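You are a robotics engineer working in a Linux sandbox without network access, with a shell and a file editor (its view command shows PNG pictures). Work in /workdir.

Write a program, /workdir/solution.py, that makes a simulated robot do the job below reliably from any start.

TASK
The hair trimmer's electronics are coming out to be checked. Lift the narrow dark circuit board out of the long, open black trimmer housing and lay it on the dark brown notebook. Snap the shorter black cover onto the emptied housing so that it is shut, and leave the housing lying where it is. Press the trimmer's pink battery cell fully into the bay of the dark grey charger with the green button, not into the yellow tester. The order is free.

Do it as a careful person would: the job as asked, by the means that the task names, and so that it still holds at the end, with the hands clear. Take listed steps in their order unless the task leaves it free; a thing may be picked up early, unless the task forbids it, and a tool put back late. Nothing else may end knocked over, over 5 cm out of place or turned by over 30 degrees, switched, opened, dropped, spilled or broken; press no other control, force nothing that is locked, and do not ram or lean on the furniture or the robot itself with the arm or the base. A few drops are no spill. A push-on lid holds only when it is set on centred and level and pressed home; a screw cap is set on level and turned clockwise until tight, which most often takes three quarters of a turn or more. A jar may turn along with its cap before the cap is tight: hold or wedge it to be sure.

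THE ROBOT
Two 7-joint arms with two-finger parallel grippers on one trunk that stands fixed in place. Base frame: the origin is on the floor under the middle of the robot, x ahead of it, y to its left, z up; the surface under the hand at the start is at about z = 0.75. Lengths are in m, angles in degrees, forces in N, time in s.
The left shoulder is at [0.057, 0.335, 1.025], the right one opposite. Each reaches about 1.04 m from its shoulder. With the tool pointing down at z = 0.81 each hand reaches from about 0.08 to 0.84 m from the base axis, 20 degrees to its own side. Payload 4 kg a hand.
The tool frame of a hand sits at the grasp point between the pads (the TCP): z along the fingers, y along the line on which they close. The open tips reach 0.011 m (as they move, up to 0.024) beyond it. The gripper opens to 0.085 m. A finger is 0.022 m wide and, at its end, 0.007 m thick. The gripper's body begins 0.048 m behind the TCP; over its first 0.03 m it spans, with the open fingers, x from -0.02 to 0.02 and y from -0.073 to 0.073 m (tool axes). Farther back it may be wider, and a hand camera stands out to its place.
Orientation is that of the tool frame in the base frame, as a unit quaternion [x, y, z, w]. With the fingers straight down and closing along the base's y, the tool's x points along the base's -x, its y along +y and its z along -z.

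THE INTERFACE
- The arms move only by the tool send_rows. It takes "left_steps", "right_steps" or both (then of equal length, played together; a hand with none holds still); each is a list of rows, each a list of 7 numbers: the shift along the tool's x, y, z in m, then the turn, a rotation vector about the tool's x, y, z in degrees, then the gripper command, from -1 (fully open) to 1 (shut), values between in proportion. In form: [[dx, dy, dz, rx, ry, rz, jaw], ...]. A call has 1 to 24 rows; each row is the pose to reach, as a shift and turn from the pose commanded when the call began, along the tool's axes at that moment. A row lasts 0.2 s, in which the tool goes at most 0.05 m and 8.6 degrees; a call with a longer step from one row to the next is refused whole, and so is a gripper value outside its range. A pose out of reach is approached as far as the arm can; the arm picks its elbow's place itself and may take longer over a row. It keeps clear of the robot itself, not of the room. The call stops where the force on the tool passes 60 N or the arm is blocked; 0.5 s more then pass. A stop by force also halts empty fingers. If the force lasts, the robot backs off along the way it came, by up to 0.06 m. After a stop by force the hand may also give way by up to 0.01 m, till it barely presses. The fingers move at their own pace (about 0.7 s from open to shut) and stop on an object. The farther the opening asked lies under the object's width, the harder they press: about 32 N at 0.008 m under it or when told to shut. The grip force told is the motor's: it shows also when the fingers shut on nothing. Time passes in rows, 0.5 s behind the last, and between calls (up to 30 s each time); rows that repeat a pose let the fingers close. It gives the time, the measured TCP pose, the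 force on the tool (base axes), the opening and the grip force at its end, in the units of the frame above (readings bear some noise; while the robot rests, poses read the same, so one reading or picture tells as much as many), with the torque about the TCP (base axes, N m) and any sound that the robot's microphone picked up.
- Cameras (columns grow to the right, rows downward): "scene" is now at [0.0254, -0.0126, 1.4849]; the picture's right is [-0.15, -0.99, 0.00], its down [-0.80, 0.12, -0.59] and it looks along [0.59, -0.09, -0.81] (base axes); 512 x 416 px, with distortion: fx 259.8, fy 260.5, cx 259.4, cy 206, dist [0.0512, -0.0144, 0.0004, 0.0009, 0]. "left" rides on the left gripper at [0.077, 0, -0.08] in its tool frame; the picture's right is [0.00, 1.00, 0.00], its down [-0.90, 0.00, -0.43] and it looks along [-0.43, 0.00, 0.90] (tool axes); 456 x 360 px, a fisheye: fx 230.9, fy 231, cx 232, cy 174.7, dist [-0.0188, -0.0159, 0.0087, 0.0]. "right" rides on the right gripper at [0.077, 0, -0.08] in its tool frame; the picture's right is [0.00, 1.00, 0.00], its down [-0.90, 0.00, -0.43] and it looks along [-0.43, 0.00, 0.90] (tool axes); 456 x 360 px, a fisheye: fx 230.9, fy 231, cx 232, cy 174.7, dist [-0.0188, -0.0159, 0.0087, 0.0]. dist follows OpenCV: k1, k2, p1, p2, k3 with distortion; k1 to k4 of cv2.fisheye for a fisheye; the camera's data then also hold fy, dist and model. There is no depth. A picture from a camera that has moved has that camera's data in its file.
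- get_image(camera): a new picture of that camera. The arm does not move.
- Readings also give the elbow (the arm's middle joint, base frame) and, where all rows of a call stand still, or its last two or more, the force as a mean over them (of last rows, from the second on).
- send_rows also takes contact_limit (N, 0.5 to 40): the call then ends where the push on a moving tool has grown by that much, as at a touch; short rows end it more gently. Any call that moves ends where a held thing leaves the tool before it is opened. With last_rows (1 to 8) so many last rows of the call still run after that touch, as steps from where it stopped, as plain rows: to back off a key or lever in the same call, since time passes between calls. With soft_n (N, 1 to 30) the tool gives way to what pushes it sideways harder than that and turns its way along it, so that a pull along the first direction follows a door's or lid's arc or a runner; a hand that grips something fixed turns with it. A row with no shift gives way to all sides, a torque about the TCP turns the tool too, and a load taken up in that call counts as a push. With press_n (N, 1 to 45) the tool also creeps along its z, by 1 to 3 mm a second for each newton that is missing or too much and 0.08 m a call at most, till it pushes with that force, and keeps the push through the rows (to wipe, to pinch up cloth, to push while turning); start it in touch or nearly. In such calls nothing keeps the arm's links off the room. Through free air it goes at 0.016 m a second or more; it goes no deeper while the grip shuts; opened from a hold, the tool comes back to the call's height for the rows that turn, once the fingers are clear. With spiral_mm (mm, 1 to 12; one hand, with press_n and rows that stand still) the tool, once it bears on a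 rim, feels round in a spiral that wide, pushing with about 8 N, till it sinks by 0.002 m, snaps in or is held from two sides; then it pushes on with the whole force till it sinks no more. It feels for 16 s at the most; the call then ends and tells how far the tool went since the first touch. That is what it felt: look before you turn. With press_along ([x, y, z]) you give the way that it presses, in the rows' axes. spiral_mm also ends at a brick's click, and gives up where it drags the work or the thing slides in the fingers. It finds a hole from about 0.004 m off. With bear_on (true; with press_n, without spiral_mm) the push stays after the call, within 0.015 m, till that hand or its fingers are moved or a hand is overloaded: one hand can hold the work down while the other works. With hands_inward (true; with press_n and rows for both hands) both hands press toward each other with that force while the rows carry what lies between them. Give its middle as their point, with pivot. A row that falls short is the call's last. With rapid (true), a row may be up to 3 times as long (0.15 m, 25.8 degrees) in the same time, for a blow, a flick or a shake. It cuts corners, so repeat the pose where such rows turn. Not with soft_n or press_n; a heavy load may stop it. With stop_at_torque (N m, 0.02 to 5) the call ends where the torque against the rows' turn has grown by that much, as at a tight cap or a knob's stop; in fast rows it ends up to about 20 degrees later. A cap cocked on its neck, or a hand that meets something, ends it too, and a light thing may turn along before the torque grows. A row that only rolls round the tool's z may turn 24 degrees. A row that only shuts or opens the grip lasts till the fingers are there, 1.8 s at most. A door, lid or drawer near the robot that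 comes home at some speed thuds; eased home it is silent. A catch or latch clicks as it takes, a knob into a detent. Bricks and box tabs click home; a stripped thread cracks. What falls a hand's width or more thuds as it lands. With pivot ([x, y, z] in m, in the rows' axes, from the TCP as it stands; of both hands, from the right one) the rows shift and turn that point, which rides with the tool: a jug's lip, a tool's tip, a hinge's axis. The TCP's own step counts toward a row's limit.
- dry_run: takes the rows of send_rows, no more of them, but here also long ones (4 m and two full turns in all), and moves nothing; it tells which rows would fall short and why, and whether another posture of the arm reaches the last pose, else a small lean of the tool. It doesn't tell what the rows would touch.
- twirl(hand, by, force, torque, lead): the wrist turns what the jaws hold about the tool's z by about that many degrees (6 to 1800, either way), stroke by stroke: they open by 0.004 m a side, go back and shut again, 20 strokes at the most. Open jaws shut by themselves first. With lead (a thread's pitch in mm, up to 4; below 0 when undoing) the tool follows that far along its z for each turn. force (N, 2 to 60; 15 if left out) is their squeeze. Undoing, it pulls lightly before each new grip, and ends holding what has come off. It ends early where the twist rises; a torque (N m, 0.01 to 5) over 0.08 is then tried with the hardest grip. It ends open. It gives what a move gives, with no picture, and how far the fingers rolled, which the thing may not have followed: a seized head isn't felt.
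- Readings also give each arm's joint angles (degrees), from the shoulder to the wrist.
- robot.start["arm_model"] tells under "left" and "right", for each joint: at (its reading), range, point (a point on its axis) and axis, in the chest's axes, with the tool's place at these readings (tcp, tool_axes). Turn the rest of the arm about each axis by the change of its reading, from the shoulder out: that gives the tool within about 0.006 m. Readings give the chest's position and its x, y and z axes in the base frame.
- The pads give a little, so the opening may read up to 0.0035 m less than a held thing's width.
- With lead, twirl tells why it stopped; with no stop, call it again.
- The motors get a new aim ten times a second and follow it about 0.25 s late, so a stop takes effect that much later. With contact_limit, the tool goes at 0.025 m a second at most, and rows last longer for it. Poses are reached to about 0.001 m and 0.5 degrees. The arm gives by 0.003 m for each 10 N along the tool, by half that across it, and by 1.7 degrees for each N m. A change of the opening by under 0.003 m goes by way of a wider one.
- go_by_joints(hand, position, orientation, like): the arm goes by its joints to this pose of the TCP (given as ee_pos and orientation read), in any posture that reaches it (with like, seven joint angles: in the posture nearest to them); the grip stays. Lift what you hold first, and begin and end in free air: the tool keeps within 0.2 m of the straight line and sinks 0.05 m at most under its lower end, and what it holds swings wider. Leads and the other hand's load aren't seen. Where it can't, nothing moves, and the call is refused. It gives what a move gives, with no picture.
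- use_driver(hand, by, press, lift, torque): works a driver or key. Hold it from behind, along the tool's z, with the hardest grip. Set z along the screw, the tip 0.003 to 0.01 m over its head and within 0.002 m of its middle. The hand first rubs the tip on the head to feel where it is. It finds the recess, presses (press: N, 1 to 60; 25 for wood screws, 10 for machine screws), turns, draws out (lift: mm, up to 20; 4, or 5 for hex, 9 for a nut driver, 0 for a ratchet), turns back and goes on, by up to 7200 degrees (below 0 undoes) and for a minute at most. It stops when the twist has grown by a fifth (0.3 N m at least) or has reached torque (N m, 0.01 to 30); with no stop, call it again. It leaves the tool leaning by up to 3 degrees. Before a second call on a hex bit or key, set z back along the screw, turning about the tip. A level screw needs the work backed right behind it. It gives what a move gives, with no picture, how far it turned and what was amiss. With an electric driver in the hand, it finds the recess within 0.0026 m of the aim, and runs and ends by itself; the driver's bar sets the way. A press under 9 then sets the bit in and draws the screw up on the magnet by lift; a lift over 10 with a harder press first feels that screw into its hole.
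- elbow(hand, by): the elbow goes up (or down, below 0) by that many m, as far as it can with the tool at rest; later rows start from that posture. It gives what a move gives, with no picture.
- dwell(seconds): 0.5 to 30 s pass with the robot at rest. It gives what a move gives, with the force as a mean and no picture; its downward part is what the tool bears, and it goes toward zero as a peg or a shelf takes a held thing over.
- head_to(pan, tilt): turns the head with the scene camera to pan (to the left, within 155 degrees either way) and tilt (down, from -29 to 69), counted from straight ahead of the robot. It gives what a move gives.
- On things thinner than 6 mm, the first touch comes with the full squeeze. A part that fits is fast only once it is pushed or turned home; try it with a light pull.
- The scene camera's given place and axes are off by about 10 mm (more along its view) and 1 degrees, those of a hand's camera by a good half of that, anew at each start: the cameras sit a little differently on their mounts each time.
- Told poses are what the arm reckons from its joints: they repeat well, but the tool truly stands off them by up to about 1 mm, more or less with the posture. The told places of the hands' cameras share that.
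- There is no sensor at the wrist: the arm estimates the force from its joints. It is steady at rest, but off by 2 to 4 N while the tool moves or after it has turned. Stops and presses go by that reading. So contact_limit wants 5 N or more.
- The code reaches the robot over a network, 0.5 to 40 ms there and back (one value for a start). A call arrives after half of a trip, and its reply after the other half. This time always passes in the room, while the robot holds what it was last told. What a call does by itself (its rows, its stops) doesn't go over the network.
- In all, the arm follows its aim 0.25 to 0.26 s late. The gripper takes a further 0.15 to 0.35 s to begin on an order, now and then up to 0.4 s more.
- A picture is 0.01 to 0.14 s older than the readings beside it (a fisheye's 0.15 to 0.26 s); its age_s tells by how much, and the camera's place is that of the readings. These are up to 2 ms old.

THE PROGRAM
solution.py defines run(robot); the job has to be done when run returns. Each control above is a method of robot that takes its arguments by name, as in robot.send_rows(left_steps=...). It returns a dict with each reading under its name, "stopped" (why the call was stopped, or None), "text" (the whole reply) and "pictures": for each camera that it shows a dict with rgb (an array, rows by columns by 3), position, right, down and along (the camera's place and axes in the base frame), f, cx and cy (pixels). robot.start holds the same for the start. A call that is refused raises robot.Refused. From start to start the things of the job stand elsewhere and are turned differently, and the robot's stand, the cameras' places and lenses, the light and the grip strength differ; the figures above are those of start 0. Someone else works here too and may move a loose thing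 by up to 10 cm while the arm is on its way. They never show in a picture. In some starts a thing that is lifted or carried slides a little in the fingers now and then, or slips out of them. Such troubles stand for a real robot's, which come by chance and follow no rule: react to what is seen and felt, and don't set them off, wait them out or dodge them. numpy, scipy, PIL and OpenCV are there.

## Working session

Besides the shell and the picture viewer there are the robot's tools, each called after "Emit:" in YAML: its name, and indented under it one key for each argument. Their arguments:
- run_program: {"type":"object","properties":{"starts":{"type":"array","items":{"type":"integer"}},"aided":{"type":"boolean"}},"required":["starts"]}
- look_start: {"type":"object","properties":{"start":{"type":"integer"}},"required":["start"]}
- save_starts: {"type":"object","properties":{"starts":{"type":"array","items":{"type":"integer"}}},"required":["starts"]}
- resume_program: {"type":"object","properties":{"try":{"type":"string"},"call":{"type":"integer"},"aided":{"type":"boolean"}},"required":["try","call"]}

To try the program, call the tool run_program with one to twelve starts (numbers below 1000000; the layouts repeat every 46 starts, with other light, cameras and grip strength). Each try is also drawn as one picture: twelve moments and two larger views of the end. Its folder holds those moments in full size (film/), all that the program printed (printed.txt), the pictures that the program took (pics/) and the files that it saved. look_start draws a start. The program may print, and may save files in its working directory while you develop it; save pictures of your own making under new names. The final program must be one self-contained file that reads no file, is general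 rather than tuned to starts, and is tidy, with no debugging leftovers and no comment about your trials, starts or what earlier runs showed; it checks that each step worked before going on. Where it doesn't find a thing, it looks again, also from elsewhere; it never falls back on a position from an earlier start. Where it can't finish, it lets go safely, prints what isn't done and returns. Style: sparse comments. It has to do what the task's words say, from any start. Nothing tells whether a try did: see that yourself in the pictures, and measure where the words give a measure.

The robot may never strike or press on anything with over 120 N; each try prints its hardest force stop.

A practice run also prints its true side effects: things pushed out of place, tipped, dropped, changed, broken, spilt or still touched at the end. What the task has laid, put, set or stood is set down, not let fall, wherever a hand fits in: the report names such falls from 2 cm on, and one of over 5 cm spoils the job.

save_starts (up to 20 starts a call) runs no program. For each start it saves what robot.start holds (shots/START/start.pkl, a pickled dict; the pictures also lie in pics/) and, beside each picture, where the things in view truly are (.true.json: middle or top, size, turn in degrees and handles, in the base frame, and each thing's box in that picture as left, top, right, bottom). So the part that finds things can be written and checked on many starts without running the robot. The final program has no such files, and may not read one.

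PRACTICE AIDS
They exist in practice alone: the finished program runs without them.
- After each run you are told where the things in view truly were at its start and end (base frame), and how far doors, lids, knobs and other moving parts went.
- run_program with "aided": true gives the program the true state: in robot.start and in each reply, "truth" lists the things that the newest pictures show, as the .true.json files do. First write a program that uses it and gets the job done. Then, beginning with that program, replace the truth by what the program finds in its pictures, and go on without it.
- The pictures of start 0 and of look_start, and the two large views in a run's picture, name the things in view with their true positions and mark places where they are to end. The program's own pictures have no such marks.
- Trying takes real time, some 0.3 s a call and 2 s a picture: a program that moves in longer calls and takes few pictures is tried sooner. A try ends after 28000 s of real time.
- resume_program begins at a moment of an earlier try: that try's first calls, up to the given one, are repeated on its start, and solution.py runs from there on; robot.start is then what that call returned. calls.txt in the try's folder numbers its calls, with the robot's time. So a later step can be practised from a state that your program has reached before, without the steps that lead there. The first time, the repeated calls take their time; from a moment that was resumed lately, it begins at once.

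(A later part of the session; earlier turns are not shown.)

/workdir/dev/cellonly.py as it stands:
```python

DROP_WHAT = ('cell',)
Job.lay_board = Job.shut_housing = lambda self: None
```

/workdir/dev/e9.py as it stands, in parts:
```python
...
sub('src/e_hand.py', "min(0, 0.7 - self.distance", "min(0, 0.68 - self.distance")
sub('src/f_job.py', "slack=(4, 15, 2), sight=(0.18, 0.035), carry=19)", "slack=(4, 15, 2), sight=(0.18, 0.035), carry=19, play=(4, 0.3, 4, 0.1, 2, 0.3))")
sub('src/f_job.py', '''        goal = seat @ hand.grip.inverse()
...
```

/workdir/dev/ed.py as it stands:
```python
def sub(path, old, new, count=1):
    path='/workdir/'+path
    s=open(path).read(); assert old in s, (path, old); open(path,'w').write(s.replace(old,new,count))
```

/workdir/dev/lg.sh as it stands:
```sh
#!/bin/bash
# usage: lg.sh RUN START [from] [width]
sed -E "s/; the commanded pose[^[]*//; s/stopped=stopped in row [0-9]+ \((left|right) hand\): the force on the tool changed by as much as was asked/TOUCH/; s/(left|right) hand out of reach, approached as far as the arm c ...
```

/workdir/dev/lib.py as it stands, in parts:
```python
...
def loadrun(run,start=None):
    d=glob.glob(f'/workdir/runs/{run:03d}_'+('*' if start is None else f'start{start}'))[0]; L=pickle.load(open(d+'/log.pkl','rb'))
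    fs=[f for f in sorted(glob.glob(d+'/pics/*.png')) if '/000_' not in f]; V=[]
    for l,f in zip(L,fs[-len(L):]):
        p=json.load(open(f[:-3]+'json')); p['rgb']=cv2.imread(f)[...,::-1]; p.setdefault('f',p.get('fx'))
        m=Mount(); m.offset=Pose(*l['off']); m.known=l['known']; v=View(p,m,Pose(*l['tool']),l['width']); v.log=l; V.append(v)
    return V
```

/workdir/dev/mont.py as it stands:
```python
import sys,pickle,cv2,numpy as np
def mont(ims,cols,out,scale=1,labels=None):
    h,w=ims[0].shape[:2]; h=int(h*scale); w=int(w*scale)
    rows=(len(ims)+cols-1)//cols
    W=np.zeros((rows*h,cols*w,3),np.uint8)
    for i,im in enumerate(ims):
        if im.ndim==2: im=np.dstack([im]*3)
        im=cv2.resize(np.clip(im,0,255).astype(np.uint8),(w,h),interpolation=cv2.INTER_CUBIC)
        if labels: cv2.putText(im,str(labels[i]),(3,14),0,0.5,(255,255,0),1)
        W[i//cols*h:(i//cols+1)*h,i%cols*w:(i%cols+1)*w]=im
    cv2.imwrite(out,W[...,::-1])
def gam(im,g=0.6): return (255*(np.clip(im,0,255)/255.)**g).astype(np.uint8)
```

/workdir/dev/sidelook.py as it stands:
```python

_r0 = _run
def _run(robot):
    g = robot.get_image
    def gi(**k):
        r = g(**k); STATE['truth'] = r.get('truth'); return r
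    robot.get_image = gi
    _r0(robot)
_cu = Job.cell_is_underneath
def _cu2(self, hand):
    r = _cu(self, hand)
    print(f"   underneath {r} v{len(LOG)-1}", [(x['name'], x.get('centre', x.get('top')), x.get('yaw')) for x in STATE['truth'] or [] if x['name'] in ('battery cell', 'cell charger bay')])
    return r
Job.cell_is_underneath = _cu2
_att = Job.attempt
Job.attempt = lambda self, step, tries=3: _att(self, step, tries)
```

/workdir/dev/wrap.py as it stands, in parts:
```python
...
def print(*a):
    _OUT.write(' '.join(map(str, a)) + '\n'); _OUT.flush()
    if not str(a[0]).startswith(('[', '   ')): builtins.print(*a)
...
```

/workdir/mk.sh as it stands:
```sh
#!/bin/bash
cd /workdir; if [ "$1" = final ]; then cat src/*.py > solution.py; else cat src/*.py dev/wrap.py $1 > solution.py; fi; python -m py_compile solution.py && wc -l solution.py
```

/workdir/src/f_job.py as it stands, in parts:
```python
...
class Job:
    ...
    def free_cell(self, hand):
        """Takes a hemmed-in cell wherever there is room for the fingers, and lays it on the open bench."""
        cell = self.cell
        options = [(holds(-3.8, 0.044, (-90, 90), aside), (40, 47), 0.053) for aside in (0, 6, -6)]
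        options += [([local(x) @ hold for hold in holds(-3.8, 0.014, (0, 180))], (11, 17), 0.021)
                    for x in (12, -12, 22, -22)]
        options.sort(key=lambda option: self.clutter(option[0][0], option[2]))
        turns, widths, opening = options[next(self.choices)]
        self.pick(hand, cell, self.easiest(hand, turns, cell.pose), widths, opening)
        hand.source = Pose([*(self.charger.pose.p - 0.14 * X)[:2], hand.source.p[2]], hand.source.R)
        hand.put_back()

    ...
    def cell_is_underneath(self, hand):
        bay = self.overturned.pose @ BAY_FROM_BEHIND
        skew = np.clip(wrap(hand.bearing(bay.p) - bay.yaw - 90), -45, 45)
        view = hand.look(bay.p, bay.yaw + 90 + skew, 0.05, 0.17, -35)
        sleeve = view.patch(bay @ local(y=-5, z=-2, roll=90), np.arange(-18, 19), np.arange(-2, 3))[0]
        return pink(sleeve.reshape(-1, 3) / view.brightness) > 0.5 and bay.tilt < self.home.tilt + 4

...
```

```bash
cd /workdir && dev/lg.sh 047 1017 1 200 | head -40; cat dev/sv.py; cd dev && python sv.py 047 1017 33 34 35
```

```text
[4 v-1] unwind left [29.8, 27.8, 49.2, 84.6, -21.3, 77.1, -159.1]
[12 v1] confirm housing True from (423.3 7.0 743.9) y-88.1 t0.0 -> (426.5 -1.8 743.6) y89.2 t0.0 [0.99, 0.84, 0.69]
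[41 v7] calibrate left (2.6 -5.1 -9.0) r[-0.4, -0.1, -0.1] housing (420.3 0.8 750.5) y89.7 t0.1 m[0.89, 0.79, 0.77, 0.98, 0.78, 0.95] sh0.54 sw-0.16
[60 v13] confirm overturned charger True from (783.5 450.3 782.8) y38.2 t16.0 -> (780.6 449.6 785.3) y38.1 t14.0 [1.0, 1.0, 0.32]
[61 v13]    left stopped=None ['row 13 (row 13: joint 4 at its end ; short by 0.002 m and 3.0 degrees)'] at (767.8 447.6 901.5) y122.7 t6.2 j [-6.0, 74.0, 44.0, 2.0, -37.0, 103.0, 66.0]
[69 v15]    settle overturned charger (779.2 449.6 785.2) y37.5 t17.2 m[0.98, 0.99] sh0.42
[73 v16] confirm cell True from (496.7 110.3 761.2) y17.6 t0.1 -> (496.9 109.4 760.2) y17.4 t0.2 [1.0, 1.0, 0.51]
[85 v18]    settle cell (497.5 109.5 758.3) y17.4 t0.3 m[1.0, 0.98] sh0.75
[91 v19]    settle cell (497.5 109.8 758.4) y17.5 t0.0 m[1.0, 0.98, 1.0] sh1.10
[95 v19] pick cell w0.014 j [45.0, 44.0, 29.0, 97.0, -28.0, 46.0, -20.0]
[100 v20]    grip cell (0.5 -0.4 20.2) r[-0.1, 0.6, 179.8] m0.78 w0.014
[101 v20]    left TOUCH[] at (768.8 349.8 781.2) y-142.3 t0.8 j [6.0, 72.0, 32.0, 32.0, -31.0, 79.0, -27.0]
[104 v20] lay_down goal (767.3 349.3 777.2) y-142.2 t0.4
[116 v22]    settle cell (768.3 347.7 763.3) y37.0 t0.9 m[1.0, 1.0] sh0.66
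[121 v23]    settle overturned charger (779.1 449.8 785.1) y37.6 t17.2 m[0.98, 0.99, 1.0] sh0.55
[125 v23] pick overturned charger w0.0759 j [-8.0, 65.0, 23.0, 48.0, -39.0, 64.0, -5.0]
[129 v24]    grip overturned charger (-0.2 -1.4 -2.8) r[-0.4, -0.2, -179.8] m0.96 w0.0759
[132 v25]    grip overturned charger (-0.1 -1.1 -3.1) r[-0.5, -0.3, -179.7] m0.96 w0.0759
[153 v25] press short -5.9 heard ''  802.6:-3 801.6:-4 800.3:-3 798.1:-3 797.6:-1 795.6:-2 794.9:-1 794.1:-1 790.3:-5 789.2:-4 788.6:-4 787.2:-2 786.8:-0 786.3:2 786.0:3 785.9:3 785.6:6 785.5:7 785.3:
[160 v26] confirm overturned charger True from (757.9 361.0 789.6) y37.0 t0.9 -> (754.6 364.7 785.5) y24.9 t13.8 [0.94, 0.94, 0.94]
[168 v28]    settle overturned charger (755.3 365.4 785.0) y24.8 t14.8 m[0.96, 0.98] sh0.45
[192 v28] press short -1.8 heard ''  816.5:-1 814.4:0 813.5:0 812.2:-0 810.9:-0 809.6:2 809.5:4 809.5:5 809.2:7 809.1:9 809.0:11 809.1:14 809.0:15 809.0:17 808.8:18 808.8:19 808.7:20 808.7:22
[195 v28]    left stopped=None ['row 10 (row 10: joint 4 at its end ; short by 0.003 m and 6.0 degrees)'] at (754.3 374.4 888.0) y149.1 t8.0 j [-5.0, 76.0, 92.0, 2.0, -99.0, 108.0, 36.0]
[199 v29] confirm overturned charger True from (755.3 365.4 785.0) y24.8 t14.8 -> (758.6 364.9 783.1) y24.8 t11.4 [0.89, 0.89, 0.88]
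[207 v31]    settle overturned charger (756.6 364.5 784.6) y23.7 t15.0 m[0.98, 0.98] sh0.44
[208 v31]    left stopped=None ['row 11 (row 11: joint 4 at its end ; short by 0.002 m and 3.0 degrees)'] at (761.3 386.8 880.8) y116.0 t2.4 j [-3.0, 76.0, 96.0, 2.0, -96.0, 106.0, 69.0]
[213 v32]    settle overturned charger (756.4 364.8 784.2) y23.7 t15.1 m[0.98, 0.98, 0.95] sh0.57
[217 v32] pick overturned charger w0.0759 j [16.0, 82.0, 91.0, 56.0, -99.0, 95.0, 15.0]
[221 v32]    left TOUCH[] at (780.5 448.7 782.6) y-142.7 t17.2 j [6.0, 83.0, 88.0, 48.0, -101.0, 91.0, 4.0]
[223 v32] lay_down goal (780.0 448.9 782.1) y-142.5 t17.2
[225 v32]    left stopped=None ['row 6 (row 6: joint 4 at its end ; short by 0.003 m and 6.0 degrees)'] at (770.9 457.5 881.5) y-172.3 t12.9 j [-14.0, 76.0, 87.0, 2.0, -100.0, 103.0, 5.0]
[229 v33] confirm overturned charger True from (779.8 449.3 785.7) y37.1 t17.3 -> (775.4 448.2 784.7) y52.6 t15.5 [1.0, 1.0, 1.0]
[230 v33]    left stopped=None ['row 14 (row 14: joint 4 at its end ; short by 0.002 m and 3.0 degrees)'] at (763.5 444.6 900.6) y131.7 t4.9 j [-5.0, 75.0, 111.0, 2.0, -105.0, 106.0, 57.0]
[238 v35]    settle overturned charger (775.6 447.7 785.2) y52.6 t16.0 m[0.95, 0.98] sh0.45
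[241 v35]    left stopped=None ['row 1 (row 1: joint 4 at its end ; short by 0.004 m and 1.0 degrees)'] at (797.2 373.1 875.0) y100.8 t35.9 j [13.0, 82.0, 123.0, 2.0, -86.0, 100.0, 74.0]
Setback: the left hand does not get there.
[243 v35]    left stopped=None ['row 2 (row 2: joint 4 at its end ; short by 0.03 m and 0.0 degrees)'] at (794.8 373.1 903.4) y100.5 t36.0 j [13.0, 79.0, 122.0, 2.0, -85.0, 102.0, 75.0]
[246 v35] unwind left [8.1, 0.0, 17.7, 105.7, 0.3, 74.6, 145.9]
[249 v36] confirm overturned charger True from (775.6 447.7 785.2) y52.6 t16.0 -> (775.2 448.2 784.4) y52.8 t15.5 [0.97, 0.78, 0.78]
[250 v36]    left stopped=None ['row 16 (row 16: joint 4 at its end ; short by 0.002 m and 3.0 degrees)'] at (760.3 439.0 898.4) y144.7 t3.9 j [-7.0, 75.0, 47.0, 1.0, -43.0, 105.0, 44.0]
from lib import *
V=loadrun(int(sys.argv[1]),int(sys.argv[2])); I=[int(a) for a in sys.argv[3:]]
mont([gam(V[i].rgb,0.7) for i in I],min(3,len(I)),'a.png',1 if len(I)>2 else 1.5,[f'v{i} {V[i].log["hand"]}' for i in I])
```

```bash
cd /workdir && python - <<'E'
import sys; sys.path.insert(0,'dev')
from ed import sub
sub('src/f_job.py', "bay.yaw - 90), -45, 45)", "bay.yaw - 90), -58, 58)")
sub('src/f_job.py', "(self.charger.pose.p - 0.14 * X)", "(self.dock.pose.p - 0.14 * X)")
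E
./mk.sh "dev/cellonly.py dev/sidelook.py"; cat src/b_vision.py | sed -n 1,170p
```

```text
1250 solution.py
# ---------------------------------------------------------------- pictures

class Mount:
    """How a hand camera really sits, against what the robot tells."""

    def __init__(self):
        self.offset = Pose([0, 0, 0])
        self.known = False


def layers_of(rgb):
    red, green, blue = rgb.transpose(2, 0, 1)
    grey = 0.3 * red + 0.5 * green + 0.2 * blue
    return {"dark": -np.maximum(grey, 0.95 * blue), "light": grey, "pink": np.maximum((red + blue) / 2 - green, -15),
            "green": green - (red + blue) / 2, "warm": red - blue}


def details(grey, fine, coarse):
    """What stands out between two scales (pixels), alike in light and shade."""
    grey = np.log(np.float32(grey) + 0.1)
    return cv2.GaussianBlur(grey, (0, 0), fine) - cv2.GaussianBlur(grey, (0, 0), coarse)


class View:
    def __init__(self, picture, mount, tool, opening):
        self.rgb = picture["rgb"].astype(np.float32)
        self.layers = layers_of(self.rgb)
        self.mount, self.tool, self.opening = mount, tool, opening
        u, _, vt = np.linalg.svd(np.array([picture["right"], picture["down"], picture["along"]], float).T)
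        self.told = Pose(picture["position"], u @ vt)
        self.focal = np.array([picture["f"], picture.get("fy", picture["f"])])
        self.centre = np.array([picture["cx"], picture["cy"]])
        self.lens = np.append(np.asarray(picture["dist"])[3::-1], 1)
        self.clear = self.clear_of_fingers()
        self.brightness = np.percentile(self.layers["light"][self.clear > 0], 75) + 1

    @property
    def camera(self):
        return self.told @ self.mount.offset

    def pixels(self, seen):
        radius = np.hypot(seen[..., 0], seen[..., 1]) + 1e-12
        angle = np.arctan2(radius, seen[..., 2])
        scale = angle * np.polyval(self.lens, np.minimum(angle, 1.3) ** 2) / radius
        return seen[..., :2] * scale[..., None] * self.focal + self.centre

    def project(self, points):
        return self.pixels(self.camera.inverse()(points))

    def clear_of_fingers(self):
        mask = np.zeros(self.rgb.shape[:2], np.uint8)
        cv2.circle(mask, tuple(int(c) for c in self.centre), int(self.focal[0]), 1, -1)
        mask[:3] = mask[-25:] = mask[:, :3] = mask[:, -3:] = 0
        inner, tip = self.opening / 2 / MM, tip_reach(self.opening) / MM
        pad = [(11.5, inner, tip), (11.5, inner + 8, tip), (7.5, inner + 15, tip - 8),
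               (11.5, inner, tip - 38), (7.5, inner + 15, tip - 38)]
        links = [(20, inner + 3, tip - 40), (20, inner + 16, tip - 38), (14, inner + 34, tip - 46),
                 (20, 10, -58), (14, 65, -58)]
        for part in (pad, links):
            for side in (1, -1):
                corners = np.array([(s * x, side * y, z) for x, y, z in part for s in (1, -1)]) * MM
                outline = cv2.convexHull(self.project(self.tool(corners)).astype(np.int32))
                cv2.fillConvexPoly(mask, outline, 0)
        size = 5 if self.mount.known else 31
        return cv2.erode(mask, np.ones((size, size), np.uint8)).astype(np.float32)

    def hide(self, corners):
        outline = cv2.convexHull(self.project(corners).astype(np.int32))
        cv2.fillConvexPoly(self.clear, outline, 0)
        cv2.polylines(self.clear, [outline], True, 0, 7)

    def sample(self, image, pixels):
        pixels = pixels.astype(np.float32)
        return cv2.remap(image, pixels[..., 0], pixels[..., 1], cv2.INTER_LINEAR)

    def patch(self, pose, xs, ys):
        """Colours, and whether they are in sight, on a grid (mm) in the xy plane of pose."""
        grid = np.stack([*np.meshgrid(xs, ys), np.zeros((len(ys), len(xs)))], -1) * MM
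        pixels = self.project(pose(grid))
        return self.sample(self.rgb, pixels), self.sample(self.clear, pixels) > 0.99


# ---------------------------------------------------------------- outlines of the things (mm)

class Edge:
    """Points of an outline, with the thing to their left; layer is what is high on the thing's side."""

    def __init__(self, points, layer="dark", shown=None, outward=None):
        points = np.asarray(points, float)
        self.points, self.layer, self.shown = points * MM, layer, shown
        self.along = unit(np.gradient(points, axis=0))
        self.outward = np.cross(self.along, Z) if outward is None else np.broadcast_to(outward, points.shape)

    def visible(self, eye):
        # A wall's upper edge stands against the ground when seen from behind, its lower edge from the front.
        facing = np.sum(unit(eye - self.points) * self.outward, axis=1)
        return {None: facing < 2, "upper": facing < 0.03, "lower": facing > 0.12}[self.shown]


def line(start, end, step=2.0, **options):
    count = max(3, int(np.linalg.norm(np.subtract(end, start)) / step) + 1)
    return Edge(np.linspace(start, end, count), **options)


def circle(x, y, z, radius, count=20, gap=0.3, **options):
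    a = np.linspace(gap, 2 * np.pi - gap, count)
    return Edge(np.c_[x + radius * np.cos(a), y + radius * np.sin(a), np.full(count, z)], **options)


def rectangle(x0, x1, y0, y1, z, corner=1.0, **options):
    points = np.array([(x0, y0, z), (x1, y0, z), (x1, y1, z), (x0, y1, z)], float)
    return [line(a + corner * unit(b - a), b - corner * unit(b - a), **options)
            for a, b in zip(points, np.roll(points, -1, axis=0))]


def flank(x0, x1, half_width, z, **options):
    """One of a thing's long sides: the right one if x0 < x1."""
    x = np.linspace(x0, x1, int(abs(x1 - x0) / 2.5))
    return Edge(np.c_[x, np.sign(x0 - x1) * np.polyval(half_width, x), np.full(len(x), z)], **options)


def red_wire(start, end):
    aside = 1.05 * np.cross(unit(np.subtract(end, start)), Z)
    return [line(start + aside, end + aside, 1.5, layer="pink"), line(end - aside, start - aside, 1.5, layer="pink")]


def cell_outline(eye):
    facing, edges = np.arctan2(eye[2], eye[1]), []
    for side in (1, -1):
        a = facing + side * np.arccos(min(1, 7 * MM / np.hypot(eye[1], eye[2])))
        out = np.array([0, np.cos(a), np.sin(a)])
        edges.append(line(6.8 * out - 19 * X, 6.8 * out + 19 * X, layer="pink", outward=out))
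        # The sleeve ends at the outline, or at the metal where the end face is in sight.
        a, radius = facing + np.linspace(-1, 1, 10), 5.4 if side * eye[0] > 22 * MM else 6.6
        edges.append(Edge(np.c_[np.full(10, side * 21.15), radius * np.cos(a), radius * np.sin(a)], "pink",
                          outward=side * X))
    return edges


def charger_back(eye):
    # Seen at a slant, a far rim is hidden by its bevel.
    return [rim if (rim.points[0] - eye) @ rim.outward[0] < 0.45 * eye[2] else bevel
            for rim, bevel in zip(CHARGER_RIM, CHARGER_BEVEL)]


HOUSING_WIDTH, COVER_WIDTH = (-4e-5, -0.0255, 16.13), (2.4e-5, -0.0193, 15.5)
HOUSING_OUTLINE = [flank(-63, -19, HOUSING_WIDTH, 14, shown="upper"), flank(24, 63, HOUSING_WIDTH, 14, shown="upper"),
                   flank(63, -63, HOUSING_WIDTH, 14, shown="upper"),
                   line((66, -12, 14), (66, 12, 14), shown="upper"),
                   line((-66, 11, 6.2), (-66, -11, 6.2), shown="upper"),
                   *rectangle(-66, 66, -13.8, 13.8, 0.5, 4, shown="lower")]
COVER_MARKS = [circle(-28.65, 1.43, 12.5, 4.83, gap=0.9, layer="light"),
               *rectangle(-23, 4, -2.3, 3.3, 12, layer="light")[:3]]
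COVER_OUTLINE = [flank(-42, 41, COVER_WIDTH, 7.85, shown="upper"), flank(41, -42, COVER_WIDTH, 7.85, shown="upper"),
                 line((44, -10, 10.7), (44, 10, 10.7), shown="upper"), COVER_MARKS[0]]
COVER_REST = [line((-43.6, 11, 11.2), (-43.6, -11, 11.2), shown="upper"),
              *rectangle(-43.4, 43.4, -14.3, 14.3, -1.3, 4, shown="lower")]
CHARGER_RIM = rectangle(-51.45, 51.45, -37.44, 37.44, -2.07, 9, shown="upper")
CHARGER_BEVEL = rectangle(-49.7, 49.7, -35.8, 35.8, 1.6, 7, shown="upper")
CHARGER_OUTLINE = [*rectangle(-9.86, 33.89, -21, -3.3, 0), circle(-30.05, -12.2, 1.47, 6, layer="green"), *CHARGER_RIM]
NOTEBOOK_OUTLINE = [*rectangle(-52.5, 52.5, -74, 74, 11, 4, shown="upper"),
                    *rectangle(-52.5, 52.5, -74, 74, 0, 4, shown="lower")]
BOARD_OUTLINE = [*rectangle(-9.4, 9.9, -12.4, -7.7, 3.8, layer="light"),
                 *rectangle(26, 33.2, -11.6, -4.4, 4, layer="light"),
                 circle(-29.7, -4.6, 1.3, 1.6, 6, layer="warm"), circle(-29.7, -9.8, 1.3, 1.6, 6, layer="warm"),
                 *red_wire((-37, -3.15, 4), (-32, -4.4, 3)), *red_wire((27, 1.4, 9.2), (32, 0.2, 9.2)),
                 *red_wire((35.5, 3, 13.1), (38.8, 8, 13.1))]
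BOARD_BACK = rectangle(-35.4, 35.4, -11.6, 11.6, 0)
```

Emit:
run_program:
  starts: [1017,5,11,57]
  aided: true

```text
start 1017: the program ran to its end; ended at 402 s after 243 calls; force stops 0; side effects: none; picture: runs/048_start1017/film.png
truly, at the start (base frame, m): circuit board middle [0.42, 0.022, 0.76], turned 90.0 degrees; dark notebook middle [0.415, -0.405, 0.755], turned 151.0 degrees; trimmer housing middle [0.42, 0.001, 0.757], turned 90.0 degrees; battery cell middle [0.497, 0.11, 0.757], turned 18.0 degrees; cell charger bay top [0.793, 0.433, 0.767], turned 39.0 degrees; contact cleaner nozzle middle [0.634, -0.366, 0.964], slid to -0.0 (shut 0.0, open 0.003); stubby screwdriver middle [0.568, -0.26, 0.766], turned 95.0 degrees; contact cleaner can middle [0.634, -0.358, 0.853], turned 90.0 degrees; computer mouse middle [0.635, -0.2, 0.772], turned 174.0 degrees; flux brush middle [0.568, -0.103, 0.754], turned -92.0 degrees; cell charger plug middle [0.625, 0.477, 0.806], turned 0.0 degrees; flux tin lid middle [0.634, -0.098, 0.768], turned 90.0 degrees; clear tape roll middle [0.632, -0.298, 0.762], turned 90.0 degrees; cell charger cord middle [0.663, 0.415, 0.779]; flux tin middle [0.634, -0.098, 0.761], turned 90.0 degrees; cordless soldering iron middle [0.704, -0.05, 0.784], turned 90.0 degrees
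truly, at the end (base frame, m): circuit board middle [0.42, 0.022, 0.76], turned 90.0 degrees; dark notebook middle [0.415, -0.405, 0.755], turned 151.0 degrees; trimmer housing middle [0.42, 0.001, 0.757], turned 90.0 degrees; battery cell middle [0.796, 0.435, 0.761], turned 53.0 degrees; cell charger bay top [0.795, 0.435, 0.767], turned 53.0 degrees; contact cleaner nozzle middle [0.634, -0.366, 0.964], slid to -0.0 (shut 0.0, open 0.003); notebook cover middle [0.415, -0.405, 0.761], turned to -0.0 degrees (shut 0.0, open 178.0); contact cleaner can middle [0.634, -0.358, 0.853], turned 90.0 degrees; trimmer cover middle [0.37, 0.151, 0.758], turned 90.0 degrees; stubby screwdriver middle [0.568, -0.26, 0.766], turned 95.0 degrees; cell charger plug middle [0.625, 0.477, 0.806], turned 0.0 degrees; trimmer power button middle [0.369, 0.122, 0.761], slid to -0.0 (shut 0.0, open 0.001); stiff cleaning brush middle [0.572, -0.532, 0.754], turned 93.0 degrees; clear tape roll middle [0.632, -0.298, 0.762], turned 90.0 degrees; cell charger cord middle [0.666, 0.41, 0.773]; computer mouse middle [0.635, -0.2, 0.772], turned 174.0 degrees
truly, parts that move: contact cleaner nozzle slides from 0 (shut) to 3 (open) mm: -0 at the start, -0 to -0 on the way, -0 at the end; notebook cover turns from 0 (shut) to 178 (open) degrees: -0 at the start, -0 to -0 on the way, -0 at the end; trimmer power button slides from 0 (shut) to 1 (open) mm: -0 at the start, -0 to -0 on the way, -0 at the end; circuit board spring contact slides from -1 (shut) to 2 (open) mm: -0.6 at the start, -0.6 to -0.6 on the way, -0.6 at the end; motor spring clip slides from -1 (shut) to 1 (open) mm: -0.6 at the start, -0.6 to -0.6 on the way, -0.6 at the end; soldering iron button slides from 0 (shut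) to 1 (open) mm: -0 at the start, -0 to -0 on the way, -0 at the end; circuit board button slides from 0 (shut) to 0 (open) mm: -0 at the start, -0 to -0 on the way, -0 at the end; cell tester spring contact slides from -1 (shut) to 2 (open) mm: -0.6 at the start, -0.6 to -0.6 on the way, -0.6 at the end
Not done: the cover is not on the housing.

start 5: the program ran to its end; ended at 395 s after 243 calls; force stops 0; side effects: none; picture: runs/048_start5/film.png
truly, at the start (base frame, m): circuit board middle [0.42, 0.022, 0.76], turned 90.0 degrees; dark notebook middle [0.415, -0.405, 0.755], turned 151.0 degrees; trimmer housing middle [0.42, 0.001, 0.757], turned 90.0 degrees; battery cell middle [0.497, 0.11, 0.757], turned 18.0 degrees; cell charger bay top [0.793, 0.433, 0.767], turned 39.0 degrees; flux brush middle [0.568, -0.103, 0.754], turned -92.0 degrees; flux tin lid middle [0.634, -0.098, 0.768], turned 90.0 degrees; flux tin middle [0.634, -0.098, 0.761], turned 90.0 degrees; computer mouse middle [0.635, -0.2, 0.772], turned 174.0 degrees; contact cleaner nozzle middle [0.634, -0.366, 0.964], slid to -0.0 (shut 0.0, open 0.003); brass wool pot middle [0.634, -0.018, 0.766], turned 90.0 degrees; trimmer cover middle [0.37, 0.151, 0.758], turned 90.0 degrees; cordless soldering iron middle [0.704, -0.05, 0.784], turned 90.0 degrees; stubby screwdriver middle [0.568, -0.26, 0.766], turned 95.0 degrees; trimmer power button middle [0.369, 0.122, 0.761], slid to -0.0 (shut 0.0, open 0.001); circuit board spring contact middle [0.417, 0.003, 0.759], slid to -0.0006 (shut -0.001, open 0.002)
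truly, at the end (base frame, m): circuit board middle [0.42, 0.022, 0.76], turned 90.0 degrees; dark notebook middle [0.415, -0.405, 0.755], turned 151.0 degrees; trimmer housing middle [0.42, 0.001, 0.757], turned 90.0 degrees; battery cell middle [0.796, 0.43, 0.761], turned 51.0 degrees; cell charger bay top [0.793, 0.432, 0.767], turned 51.0 degrees; contact cleaner nozzle middle [0.634, -0.366, 0.964], slid to -0.0 (shut 0.0, open 0.003); notebook cover middle [0.415, -0.405, 0.761], turned to -0.0 degrees (shut 0.0, open 178.0); contact cleaner can middle [0.634, -0.358, 0.853], turned 90.0 degrees; trimmer cover middle [0.37, 0.151, 0.758], turned 90.0 degrees; cell charger plug middle [0.625, 0.477, 0.806], turned 0.0 degrees; stubby screwdriver middle [0.568, -0.26, 0.766], turned 95.0 degrees; trimmer power button middle [0.369, 0.122, 0.761], slid to -0.0 (shut 0.0, open 0.001); stiff cleaning brush middle [0.572, -0.532, 0.754], turned 93.0 degrees; clear tape roll middle [0.632, -0.298, 0.762], turned 90.0 degrees; cell charger cord middle [0.665, 0.409, 0.774]; computer mouse middle [0.635, -0.2, 0.772], turned 174.0 degrees
truly, parts that move: contact cleaner nozzle slides from 0 (shut) to 3 (open) mm: -0 at the start, -0 to -0 on the way, -0 at the end; trimmer power button slides from 0 (shut) to 1 (open) mm: -0 at the start, -0 to -0 on the way, -0 at the end; circuit board spring contact slides from -1 (shut) to 2 (open) mm: -0.6 at the start, -0.6 to -0.6 on the way, -0.6 at the end; notebook cover turns from 0 (shut) to 178 (open) degrees: -0 at the start, -0 to -0 on the way, -0 at the end; motor spring clip slides from -1 (shut) to 1 (open) mm: -0.6 at the start, -0.6 to -0.6 on the way, -0.6 at the end; soldering iron button slides from 0 (shut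) to 1 (open) mm: -0 at the start, -0 to -0 on the way, -0 at the end; circuit board button slides from 0 (shut) to 0 (open) mm: -0 at the start, -0 to -0 on the way, -0 at the end; cell tester spring contact slides from -1 (shut) to 2 (open) mm: -0.6 at the start, -0.6 to -0.6 on the way, -0.6 at the end
Not done: the cover is not on the housing.

start 11: the program ran to its end; ended at 363 s after 232 calls; force stops 0; side effects: none; picture: runs/048_start11/film.png
truly, at the start (base frame, m): circuit board middle [0.37, -0.028, 0.76], turned 90.0 degrees; dark notebook middle [0.289, -0.438, 0.755], turned -131.0 degrees; trimmer housing middle [0.37, -0.049, 0.757], turned 90.0 degrees; battery cell middle [0.258, 0.137, 0.757], turned -170.0 degrees; cell charger bay top [0.658, 0.26, 0.764], turned -7.0 degrees; cell charger cord middle [0.562, 0.348, 0.772]; contact cleaner nozzle middle [0.584, -0.416, 0.964], slid to -0.0 (shut 0.0, open 0.003); cell charger plug middle [0.575, 0.427, 0.806], turned 0.0 degrees; cell charger middle [0.66, 0.278, 0.765], turned -7.0 degrees; flux tin lid middle [0.584, -0.148, 0.768], turned 90.0 degrees; flux brush middle [0.518, -0.153, 0.754], turned -92.0 degrees; computer mouse middle [0.585, -0.25, 0.772], turned 174.0 degrees; flux tin middle [0.584, -0.148, 0.761], turned 90.0 degrees; cordless soldering iron middle [0.654, -0.1, 0.784], turned 90.0 degrees; brass wool pot middle [0.584, -0.068, 0.766], turned 90.0 degrees; contact cleaner can middle [0.584, -0.408, 0.853], turned 90.0 degrees
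truly, at the end (base frame, m): circuit board middle [0.37, -0.028, 0.76], turned 90.0 degrees; dark notebook middle [0.289, -0.438, 0.755], turned -131.0 degrees; trimmer housing middle [0.37, -0.049, 0.757], turned 90.0 degrees; battery cell middle [0.66, 0.258, 0.757], turned 0.0 degrees; cell charger bay top [0.66, 0.259, 0.764], turned 0.0 degrees; contact cleaner nozzle middle [0.584, -0.416, 0.964], slid to -0.0 (shut 0.0, open 0.003); contact cleaner can middle [0.584, -0.408, 0.853], turned 90.0 degrees; notebook cover middle [0.289, -0.438, 0.761], turned to -0.0 degrees (shut 0.0, open 178.0); cell charger plug middle [0.575, 0.427, 0.806], turned 0.0 degrees; stubby screwdriver middle [0.518, -0.31, 0.766], turned 95.0 degrees; cell charger cord middle [0.562, 0.345, 0.768]; clear tape roll middle [0.582, -0.348, 0.762], turned 90.0 degrees; computer mouse middle [0.585, -0.25, 0.772], turned 174.0 degrees; stiff cleaning brush middle [0.522, -0.582, 0.754], turned 93.0 degrees; trimmer cover middle [0.32, 0.101, 0.758], turned 90.0 degrees; flux brush middle [0.518, -0.153, 0.754], turned -92.0 degrees
truly, parts that move: contact cleaner nozzle slides from 0 (shut) to 3 (open) mm: -0 at the start, -0 to -0 on the way, -0 at the end; notebook cover turns from 0 (shut) to 178 (open) degrees: -0 at the start, -0 to -0 on the way, -0 at the end; trimmer power button slides from 0 (shut) to 1 (open) mm: -0 at the start, -0 to -0 on the way, -0 at the end; circuit board spring contact slides from -1 (shut) to 2 (open) mm: -0.6 at the start, -0.6 to -0.6 on the way, -0.6 at the end; motor spring clip slides from -1 (shut) to 1 (open) mm: -0.6 at the start, -0.6 to -0.6 on the way, -0.6 at the end; soldering iron button slides from 0 (shut) to 1 (open) mm: -0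 at the start, -0 to -0 on the way, -0 at the end; cell tester spring contact slides from -1 (shut) to 2 (open) mm: -0.6 at the start, -0.6 to -0.6 on the way, -0.6 at the end
Not done: the cover is not on the housing.

start 57: the program ran to its end; ended at 359 s after 228 calls; force stops 0; side effects: none; picture: runs/048_start57/film.png
truly, at the start (base frame, m): circuit board middle [0.37, -0.028, 0.76], turned 90.0 degrees; dark notebook middle [0.289, -0.438, 0.755], turned -131.0 degrees; trimmer housing middle [0.37, -0.049, 0.757], turned 90.0 degrees; battery cell middle [0.258, 0.137, 0.757], turned -170.0 degrees; cell charger bay top [0.658, 0.26, 0.764], turned -7.0 degrees; flux tin lid middle [0.584, -0.148, 0.768], turned 90.0 degrees; flux brush middle [0.518, -0.153, 0.754], turned -92.0 degrees; computer mouse middle [0.585, -0.25, 0.772], turned 174.0 degrees; flux tin middle [0.584, -0.148, 0.761], turned 90.0 degrees; contact cleaner nozzle middle [0.584, -0.416, 0.964], slid to -0.0 (shut 0.0, open 0.003); cordless soldering iron middle [0.654, -0.1, 0.784], turned 90.0 degrees; brass wool pot middle [0.584, -0.068, 0.766], turned 90.0 degrees; stubby screwdriver middle [0.518, -0.31, 0.766], turned 95.0 degrees; contact cleaner can middle [0.584, -0.408, 0.853], turned 90.0 degrees; soldering iron stand middle [0.654, -0.128, 0.77], turned 90.0 degrees; clear tape roll middle [0.582, -0.348, 0.762], turned 90.0 degrees
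truly, at the end (base frame, m): circuit board middle [0.37, -0.028, 0.76], turned 90.0 degrees; dark notebook middle [0.289, -0.438, 0.755], turned -131.0 degrees; trimmer housing middle [0.37, -0.049, 0.757], turned 90.0 degrees; battery cell middle [0.661, 0.26, 0.757], turned 5.0 degrees; cell charger bay top [0.66, 0.261, 0.764], turned 5.0 degrees; contact cleaner nozzle middle [0.584, -0.416, 0.964], slid to -0.0 (shut 0.0, open 0.003); contact cleaner can middle [0.584, -0.408, 0.853], turned 90.0 degrees; notebook cover middle [0.289, -0.438, 0.761], turned to -0.0 degrees (shut 0.0, open 178.0); cell charger plug middle [0.575, 0.427, 0.806], turned 0.0 degrees; stubby screwdriver middle [0.518, -0.31, 0.766], turned 95.0 degrees; cell charger cord middle [0.561, 0.343, 0.767]; clear tape roll middle [0.582, -0.348, 0.762], turned 90.0 degrees; computer mouse middle [0.585, -0.25, 0.772], turned 174.0 degrees; stiff cleaning brush middle [0.522, -0.582, 0.754], turned 93.0 degrees; trimmer cover middle [0.32, 0.101, 0.758], turned 90.0 degrees; flux brush middle [0.518, -0.153, 0.754], turned -92.0 degrees
truly, parts that move: contact cleaner nozzle slides from 0 (shut) to 3 (open) mm: -0 at the start, -0 to -0 on the way, -0 at the end; notebook cover turns from 0 (shut) to 178 (open) degrees: -0 at the start, -0 to -0 on the way, -0 at the end; trimmer power button slides from 0 (shut) to 1 (open) mm: -0 at the start, -0 to -0 on the way, -0 at the end; circuit board spring contact slides from -1 (shut) to 2 (open) mm: -0.6 at the start, -0.6 to -0.6 on the way, -0.6 at the end; motor spring clip slides from -1 (shut) to 1 (open) mm: -0.6 at the start, -0.6 to -0.6 on the way, -0.6 at the end; soldering iron button slides from 0 (shut) to 1 (open) mm: -0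 at the start, -0 to -0 on the way, -0 at the end; cell tester spring contact slides from -1 (shut) to 2 (open) mm: -0.6 at the start, -0.6 to -0.6 on the way, -0.6 at the end
Not done: the cover is not on the housing.
```

```bash
cd /workdir && for s in 1017 5 11 57; do echo == $s; grep -n "underneath\|Setback" runs/048_start$s/log.txt | cut -c1-200; done; cd dev; cat > sv2.py <<'E'
from lib import *
ims=[];names=[]
for a in sys.argv[2:]:
    s,i=a.split(':'); V=loadrun(int(sys.argv[1]),int(s)); ims.append(gam(V[int(i)].rgb,0.7)); names.append(a)
mont(ims,2,'a.png',1.3,names)
E
grep -h underneath ../runs/048_start*/log.txt
```

```text
== 1017
37:   underneath True v36 [('battery cell', [0.796, 0.435, 0.761], 53.0), ('cell charger bay', [0.795, 0.435, 0.767], 53.0)]
== 5
37:   underneath True v37 [('battery cell', [0.796, 0.43, 0.761], 51.0), ('cell charger bay', [0.793, 0.432, 0.767], 51.0)]
== 11
32:   underneath True v37 [('battery cell', [0.66, 0.258, 0.757], 0.0), ('cell charger bay', [0.66, 0.259, 0.764], 0.0)]
== 57
31:   underneath True v36 [('battery cell', [0.661, 0.26, 0.757], 5.0), ('cell charger bay', [0.66, 0.261, 0.764], 5.0)]
   underneath True v36 [('battery cell', [0.796, 0.435, 0.761], 53.0), ('cell charger bay', [0.795, 0.435, 0.767], 53.0)]
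   underneath True v37 [('battery cell', [0.66, 0.258, 0.757], 0.0), ('cell charger bay', [0.66, 0.259, 0.764], 0.0)]
   underneath True v37 [('battery cell', [0.796, 0.43, 0.761], 51.0), ('cell charger bay', [0.793, 0.432, 0.767], 51.0)]
   underneath True v36 [('battery cell', [0.661, 0.26, 0.757], 5.0), ('cell charger bay', [0.66, 0.261, 0.764], 5.0)]
```

```bash
cd /workdir/dev && python sv2.py 48 1017:36 5:37 11:37 57:36
```

```text
(no output)
```

View /workdir/dev/a.png

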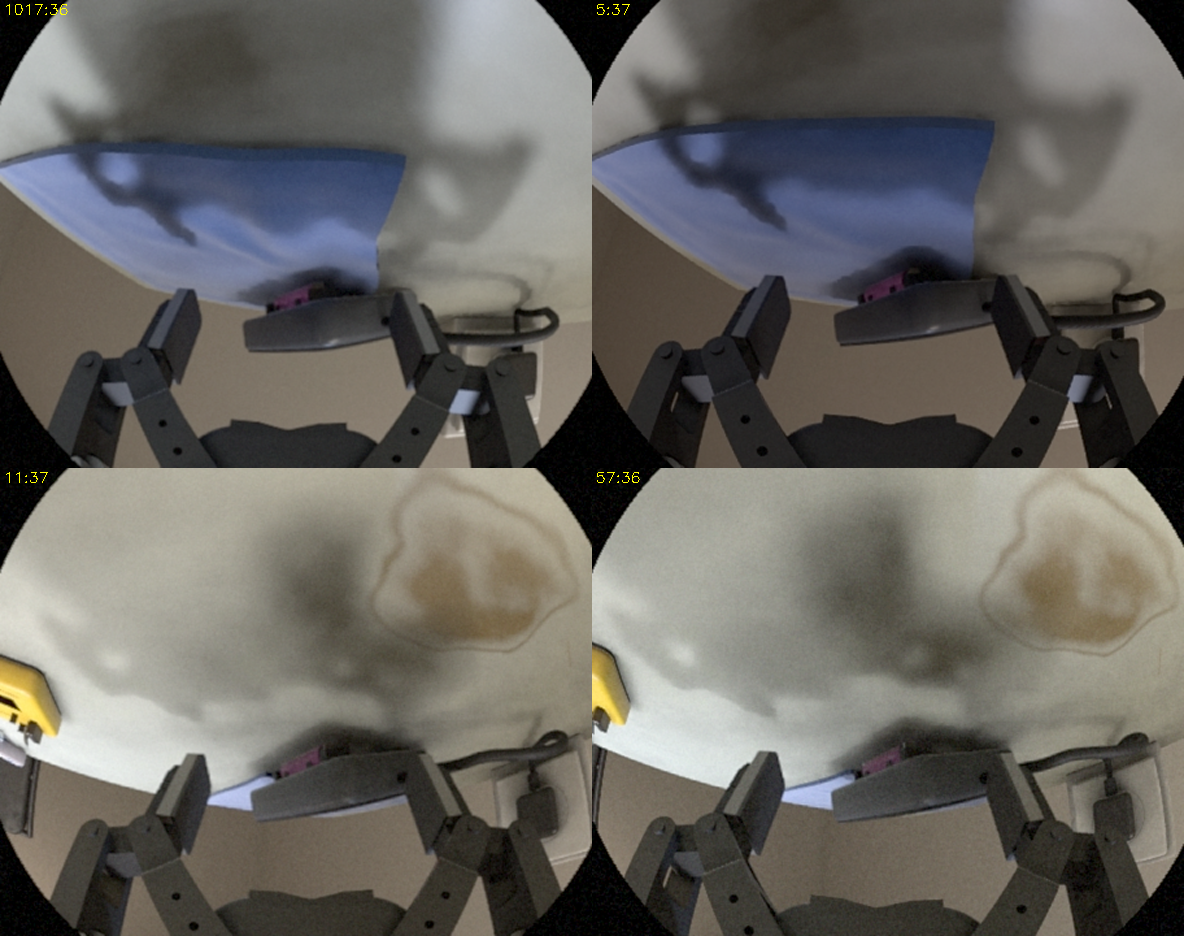

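Emit:
look_start:
  start: 39

```text
time: 0.0
left_ee_pos: [0.3544, 0.464, 1.0011]
left_orientation: [0.0, 1.0, 0.0, 0.0]
left_force: [0.0, 0.0, 0.0]
left_ft_torque: [0.0, 0.0, 0.0]
left_grip_width: 0.0852
left_grip_force: 0.2
left_joint angles: [0.4, 5.1, 27.5, 110.5, -2.5, 65.1, -151.9]
left_elbow: [0.1001, 0.3358, 1.4441]
right_ee_pos: [0.3759, 0.0218, 1.014]
right_orientation: [0.0, 1.0, 0.0, 0.0]
right_force: [0.0, 0.0, 0.0]
right_ft_torque: [0.0, 0.0, 0.0]
right_grip_width: 0.0852
right_grip_force: 0.0
right_joint angles: [46.8, 23.9, -1.6, 82.0, 0.7, 74.1, 131.5]
right_elbow: [0.1809, -0.2091, 1.4091]
chest position: [0.0, -0.0001, 1.0248]
chest axes: [[1.0, 0.0, 0.0], [0.0, 1.0, 0.0], [0.0, 0.0, 1.0]]
head pan, tilt: [18.5, 55.6]
pictures: runs/049_start39/pics/000_scene.png, runs/049_start39/pics/000_right.png, runs/049_start39/pics/000_left.png
```

```bash
cd /workdir && ls -d runs/*_start39 runs/*_start85 runs/*_start131 2>/dev/null; ls shots/39 shots/39/pics shots/85 2>/dev/null; python - <<'E'
import json,glob
for f in glob.glob('shots/39/pics/*.true.json'):
    for t in json.load(open(f)):
        if 'charger' in t['name'] or 'socket' in t['name'] or 'cell' in t['name']: print(f[-20:],t)
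E
```

```text
runs/029_start39
runs/031_start39
runs/032_start39
runs/049_start39
shots/39:
pics
start.pkl

shots/39/pics:
000_left.json
000_left.png
000_left.true.json
000_right.json
000_right.png
000_right.true.json
000_scene.json
000_scene.png
000_scene.true.json

shots/85:
pics
start.pklTraceback (most recent call last):
  File "<stdin>", line 4, in <module>
TypeError: string indices must be integers, not 'str'
```

View /workdir/runs/049_start39/pics/000_scene.png

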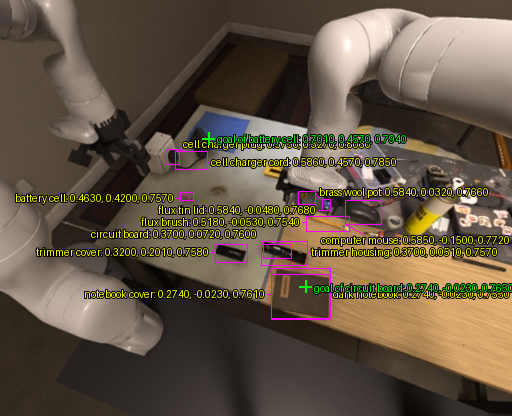

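```bash
cd /workdir && python - <<'E'
import json,glob
for f in glob.glob('shots/39/pics/*.true.json'):
    d=json.load(open(f))
    for k,v in d.items():
        if isinstance(v,list):
            for t in v:
                if isinstance(t,dict) and any(w in t['name'] for w in ('charger','socket','cell')): print(f[-20:],t)
        else: print(k,str(v)[:200])
E
dev/lg.sh 032 39 1 200 | head -30
```

```text
time_s 0.0
/000_scene.true.json {'name': 'battery cell', 'centre': [0.463, 0.42, 0.757], 'size': [0.044, 0.014, 0.014], 'yaw': 78.0, 'tilt': 0, 'foot_top_z': [0.75, 0.764], 'box': [180, 192, 193, 200]}
/000_scene.true.json {'name': 'cell charger bay', 'top': [0.701, 0.457, 0.794], 'size': [0.046, 0.016], 'yaw': 49.0}
/000_scene.true.json {'name': 'cell charger plug', 'centre': [0.575, 0.527, 0.806], 'size': [0.036, 0.04, 0.043], 'yaw': 0.0, 'tilt': 90, 'foot_top_z': [0.786, 0.826], 'box': [167, 149, 179, 164]}
/000_scene.true.json {'name': 'cell charger cord', 'centre': [0.586, 0.457, 0.785], 'corners': [[0.56, 0.446, 0.795], [0.6, 0.419, 0.804], [0.65, 0.431, 0.787], [0.574, 0.517, 0.762]], 'top_z': 0.813, 'box': [175, 151, 207, 169]}
time_s 0.0
/000_right.true.json {'name': 'battery cell', 'centre': [0.463, 0.42, 0.757], 'size': [0.044, 0.014, 0.014], 'yaw': 78.0, 'tilt': 0, 'foot_top_z': [0.75, 0.764], 'box': [411, 168, 425, 178]}
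/000_right.true.json {'name': 'cell charger bay', 'top': [0.701, 0.457, 0.794], 'size': [0.046, 0.016], 'yaw': 49.0}
/000_right.true.json {'name': 'cell charger plug', 'centre': [0.575, 0.527, 0.806], 'size': [0.036, 0.04, 0.043], 'yaw': 0.0, 'tilt': 90, 'foot_top_z': [0.786, 0.826], 'box': [426, 211, 446, 236]}
/000_right.true.json {'name': 'cell charger cord', 'centre': [0.586, 0.457, 0.785], 'corners': [[0.56, 0.446, 0.795], [0.6, 0.419, 0.804], [0.65, 0.431, 0.787], [0.574, 0.517, 0.762]], 'top_z': 0.813, 'box': [398, 210, 430, 249]}
time_s 0.0
s/000_left.true.json {'name': 'battery cell', 'centre': [0.463, 0.42, 0.757], 'size': [0.044, 0.014, 0.014], 'yaw': 78.0, 'tilt': 0, 'foot_top_z': [0.75, 0.764], 'box': [187, 183, 216, 196]}
s/000_left.true.json {'name': 'cell charger bay', 'top': [0.701, 0.457, 0.794], 'size': [0.046, 0.016], 'yaw': 49.0}
s/000_left.true.json {'name': 'cell charger plug', 'centre': [0.575, 0.527, 0.806], 'size': [0.036, 0.04, 0.043], 'yaw': 0.0, 'tilt': 90, 'foot_top_z': [0.786, 0.826], 'box': [254, 245, 273, 275]}
s/000_left.true.json {'name': 'cell charger cord', 'centre': [0.586, 0.457, 0.785], 'corners': [[0.56, 0.446, 0.795], [0.6, 0.419, 0.804], [0.65, 0.431, 0.787], [0.574, 0.517, 0.762]], 'top_z': 0.813, 'box': [202, 239, 262, 281]}
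in True (704.3 455.0 822.7) y49.2 t11.8
w 0.03 [ 2.2 -1.1  2.8]
w 0.0271 [ 2.  -0.8 -0.8]
w 0.0271 [ 4.3 -7.3  9.1] (681.8 474.4 844.7) y48.4 t38.5
[24 v4]    left TOUCH[] at (681.7 474.2 843.4) y48.5 t37.6 j7 150.4
False (681.7 474.2 843.4) y48.5 t37.6
```

```bash
cd /workdir && ls runs/031_start39/pics runs/032_start39/pics runs/029_start39/pics | head -70; ls dev; cat runs/031_start39/log.txt | cut -c1-200 | head -40
```

```text
runs/029_start39/pics:
000_left.json
000_left.png
000_right.json
000_right.png
000_scene.json
000_scene.png
008_left.json
008_left.png
013_left.json
013_left.png
016_left.json
016_left.png
025_left.json
025_left.png
031_left.json
031_left.png
036_left.json
036_left.png
041_left.json
041_left.png
047_left.json
047_left.png
052_left.json
052_left.png
056_left.json
056_left.png
060_left.json
060_left.png
064_left.json
064_left.png
068_left.json
068_left.png
073_left.json
073_left.png
076_left.json
076_left.png
080_left.json
080_left.png
084_left.json
084_left.png
087_left.json
087_left.png
092_left.json
092_left.png
095_left.json
095_left.png
099_left.json
099_left.png
105_left.json
105_left.png
108_left.json
108_left.png
112_left.json
112_left.png
115_left.json
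115_left.png
119_left.json
119_left.png
123_left.json
123_left.png
126_left.json
126_left.png
130_left.json
130_left.png
136_left.json
136_left.png
139_left.json
139_left.png
143_left.json
a.png
b.png
ba0.py
base.py
c.png
cal7.pkl
cellonly.py
det0.py
det1.py
drop.py
e1.py
e2.py
e3.py
e4.py
e5.py
e6.py
e7.py
e8.py
e9.py
ed.py
ends.pkl
extra.py
geo.py
lg.sh
lib.py
m0.png
m1.png
m2.png
m3.png
mont.py
p.py
pol.py
pol2.py
r1.py
r10.py
r11.py
r12.py
r13.py
r14.py
r2.py
r3.py
r4.py
r5.py
r6.py
r7.py
r8.py
r9.py
rep.sh
rim.py
shape1.py
shape2.py
shape3.py
shape4.py
shape5.py
shape6.py
shape7.py
sidelook.py
st.py
summ.py
summ2.py
sv.py
sv2.py
t1.py
t2.py
wrap.py
x1.py
x2.py
x3.py
x4.py
x5.py
x7.py
[8 v-1]    left stopped=None ['left hand out of reach, approached as far as the arm can: row 3 (row 3: joint 4 at its end (1 is at the shoulder); short by 0.004 m and 1.0 degrees)'] at (716.9 443.3 89
[9 v-1]    left stopped=None ['left hand out of reach, approached as far as the arm can: row 1 (row 1: joint 4 at its end (1 is at the shoulder); short by 0.003 m and 1.0 degrees)'] at (716.0 443.1 89
[10 v-1]    left stopped=None ['left hand out of reach, approached as far as the arm can: row 1 (row 1: joint 4 at its end (1 is at the shoulder); short by 0.003 m and 1.0 degrees)'] at (716.3 442.2 8ls: cannot access 'runs/031_start39/pics': No such file or directory
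```

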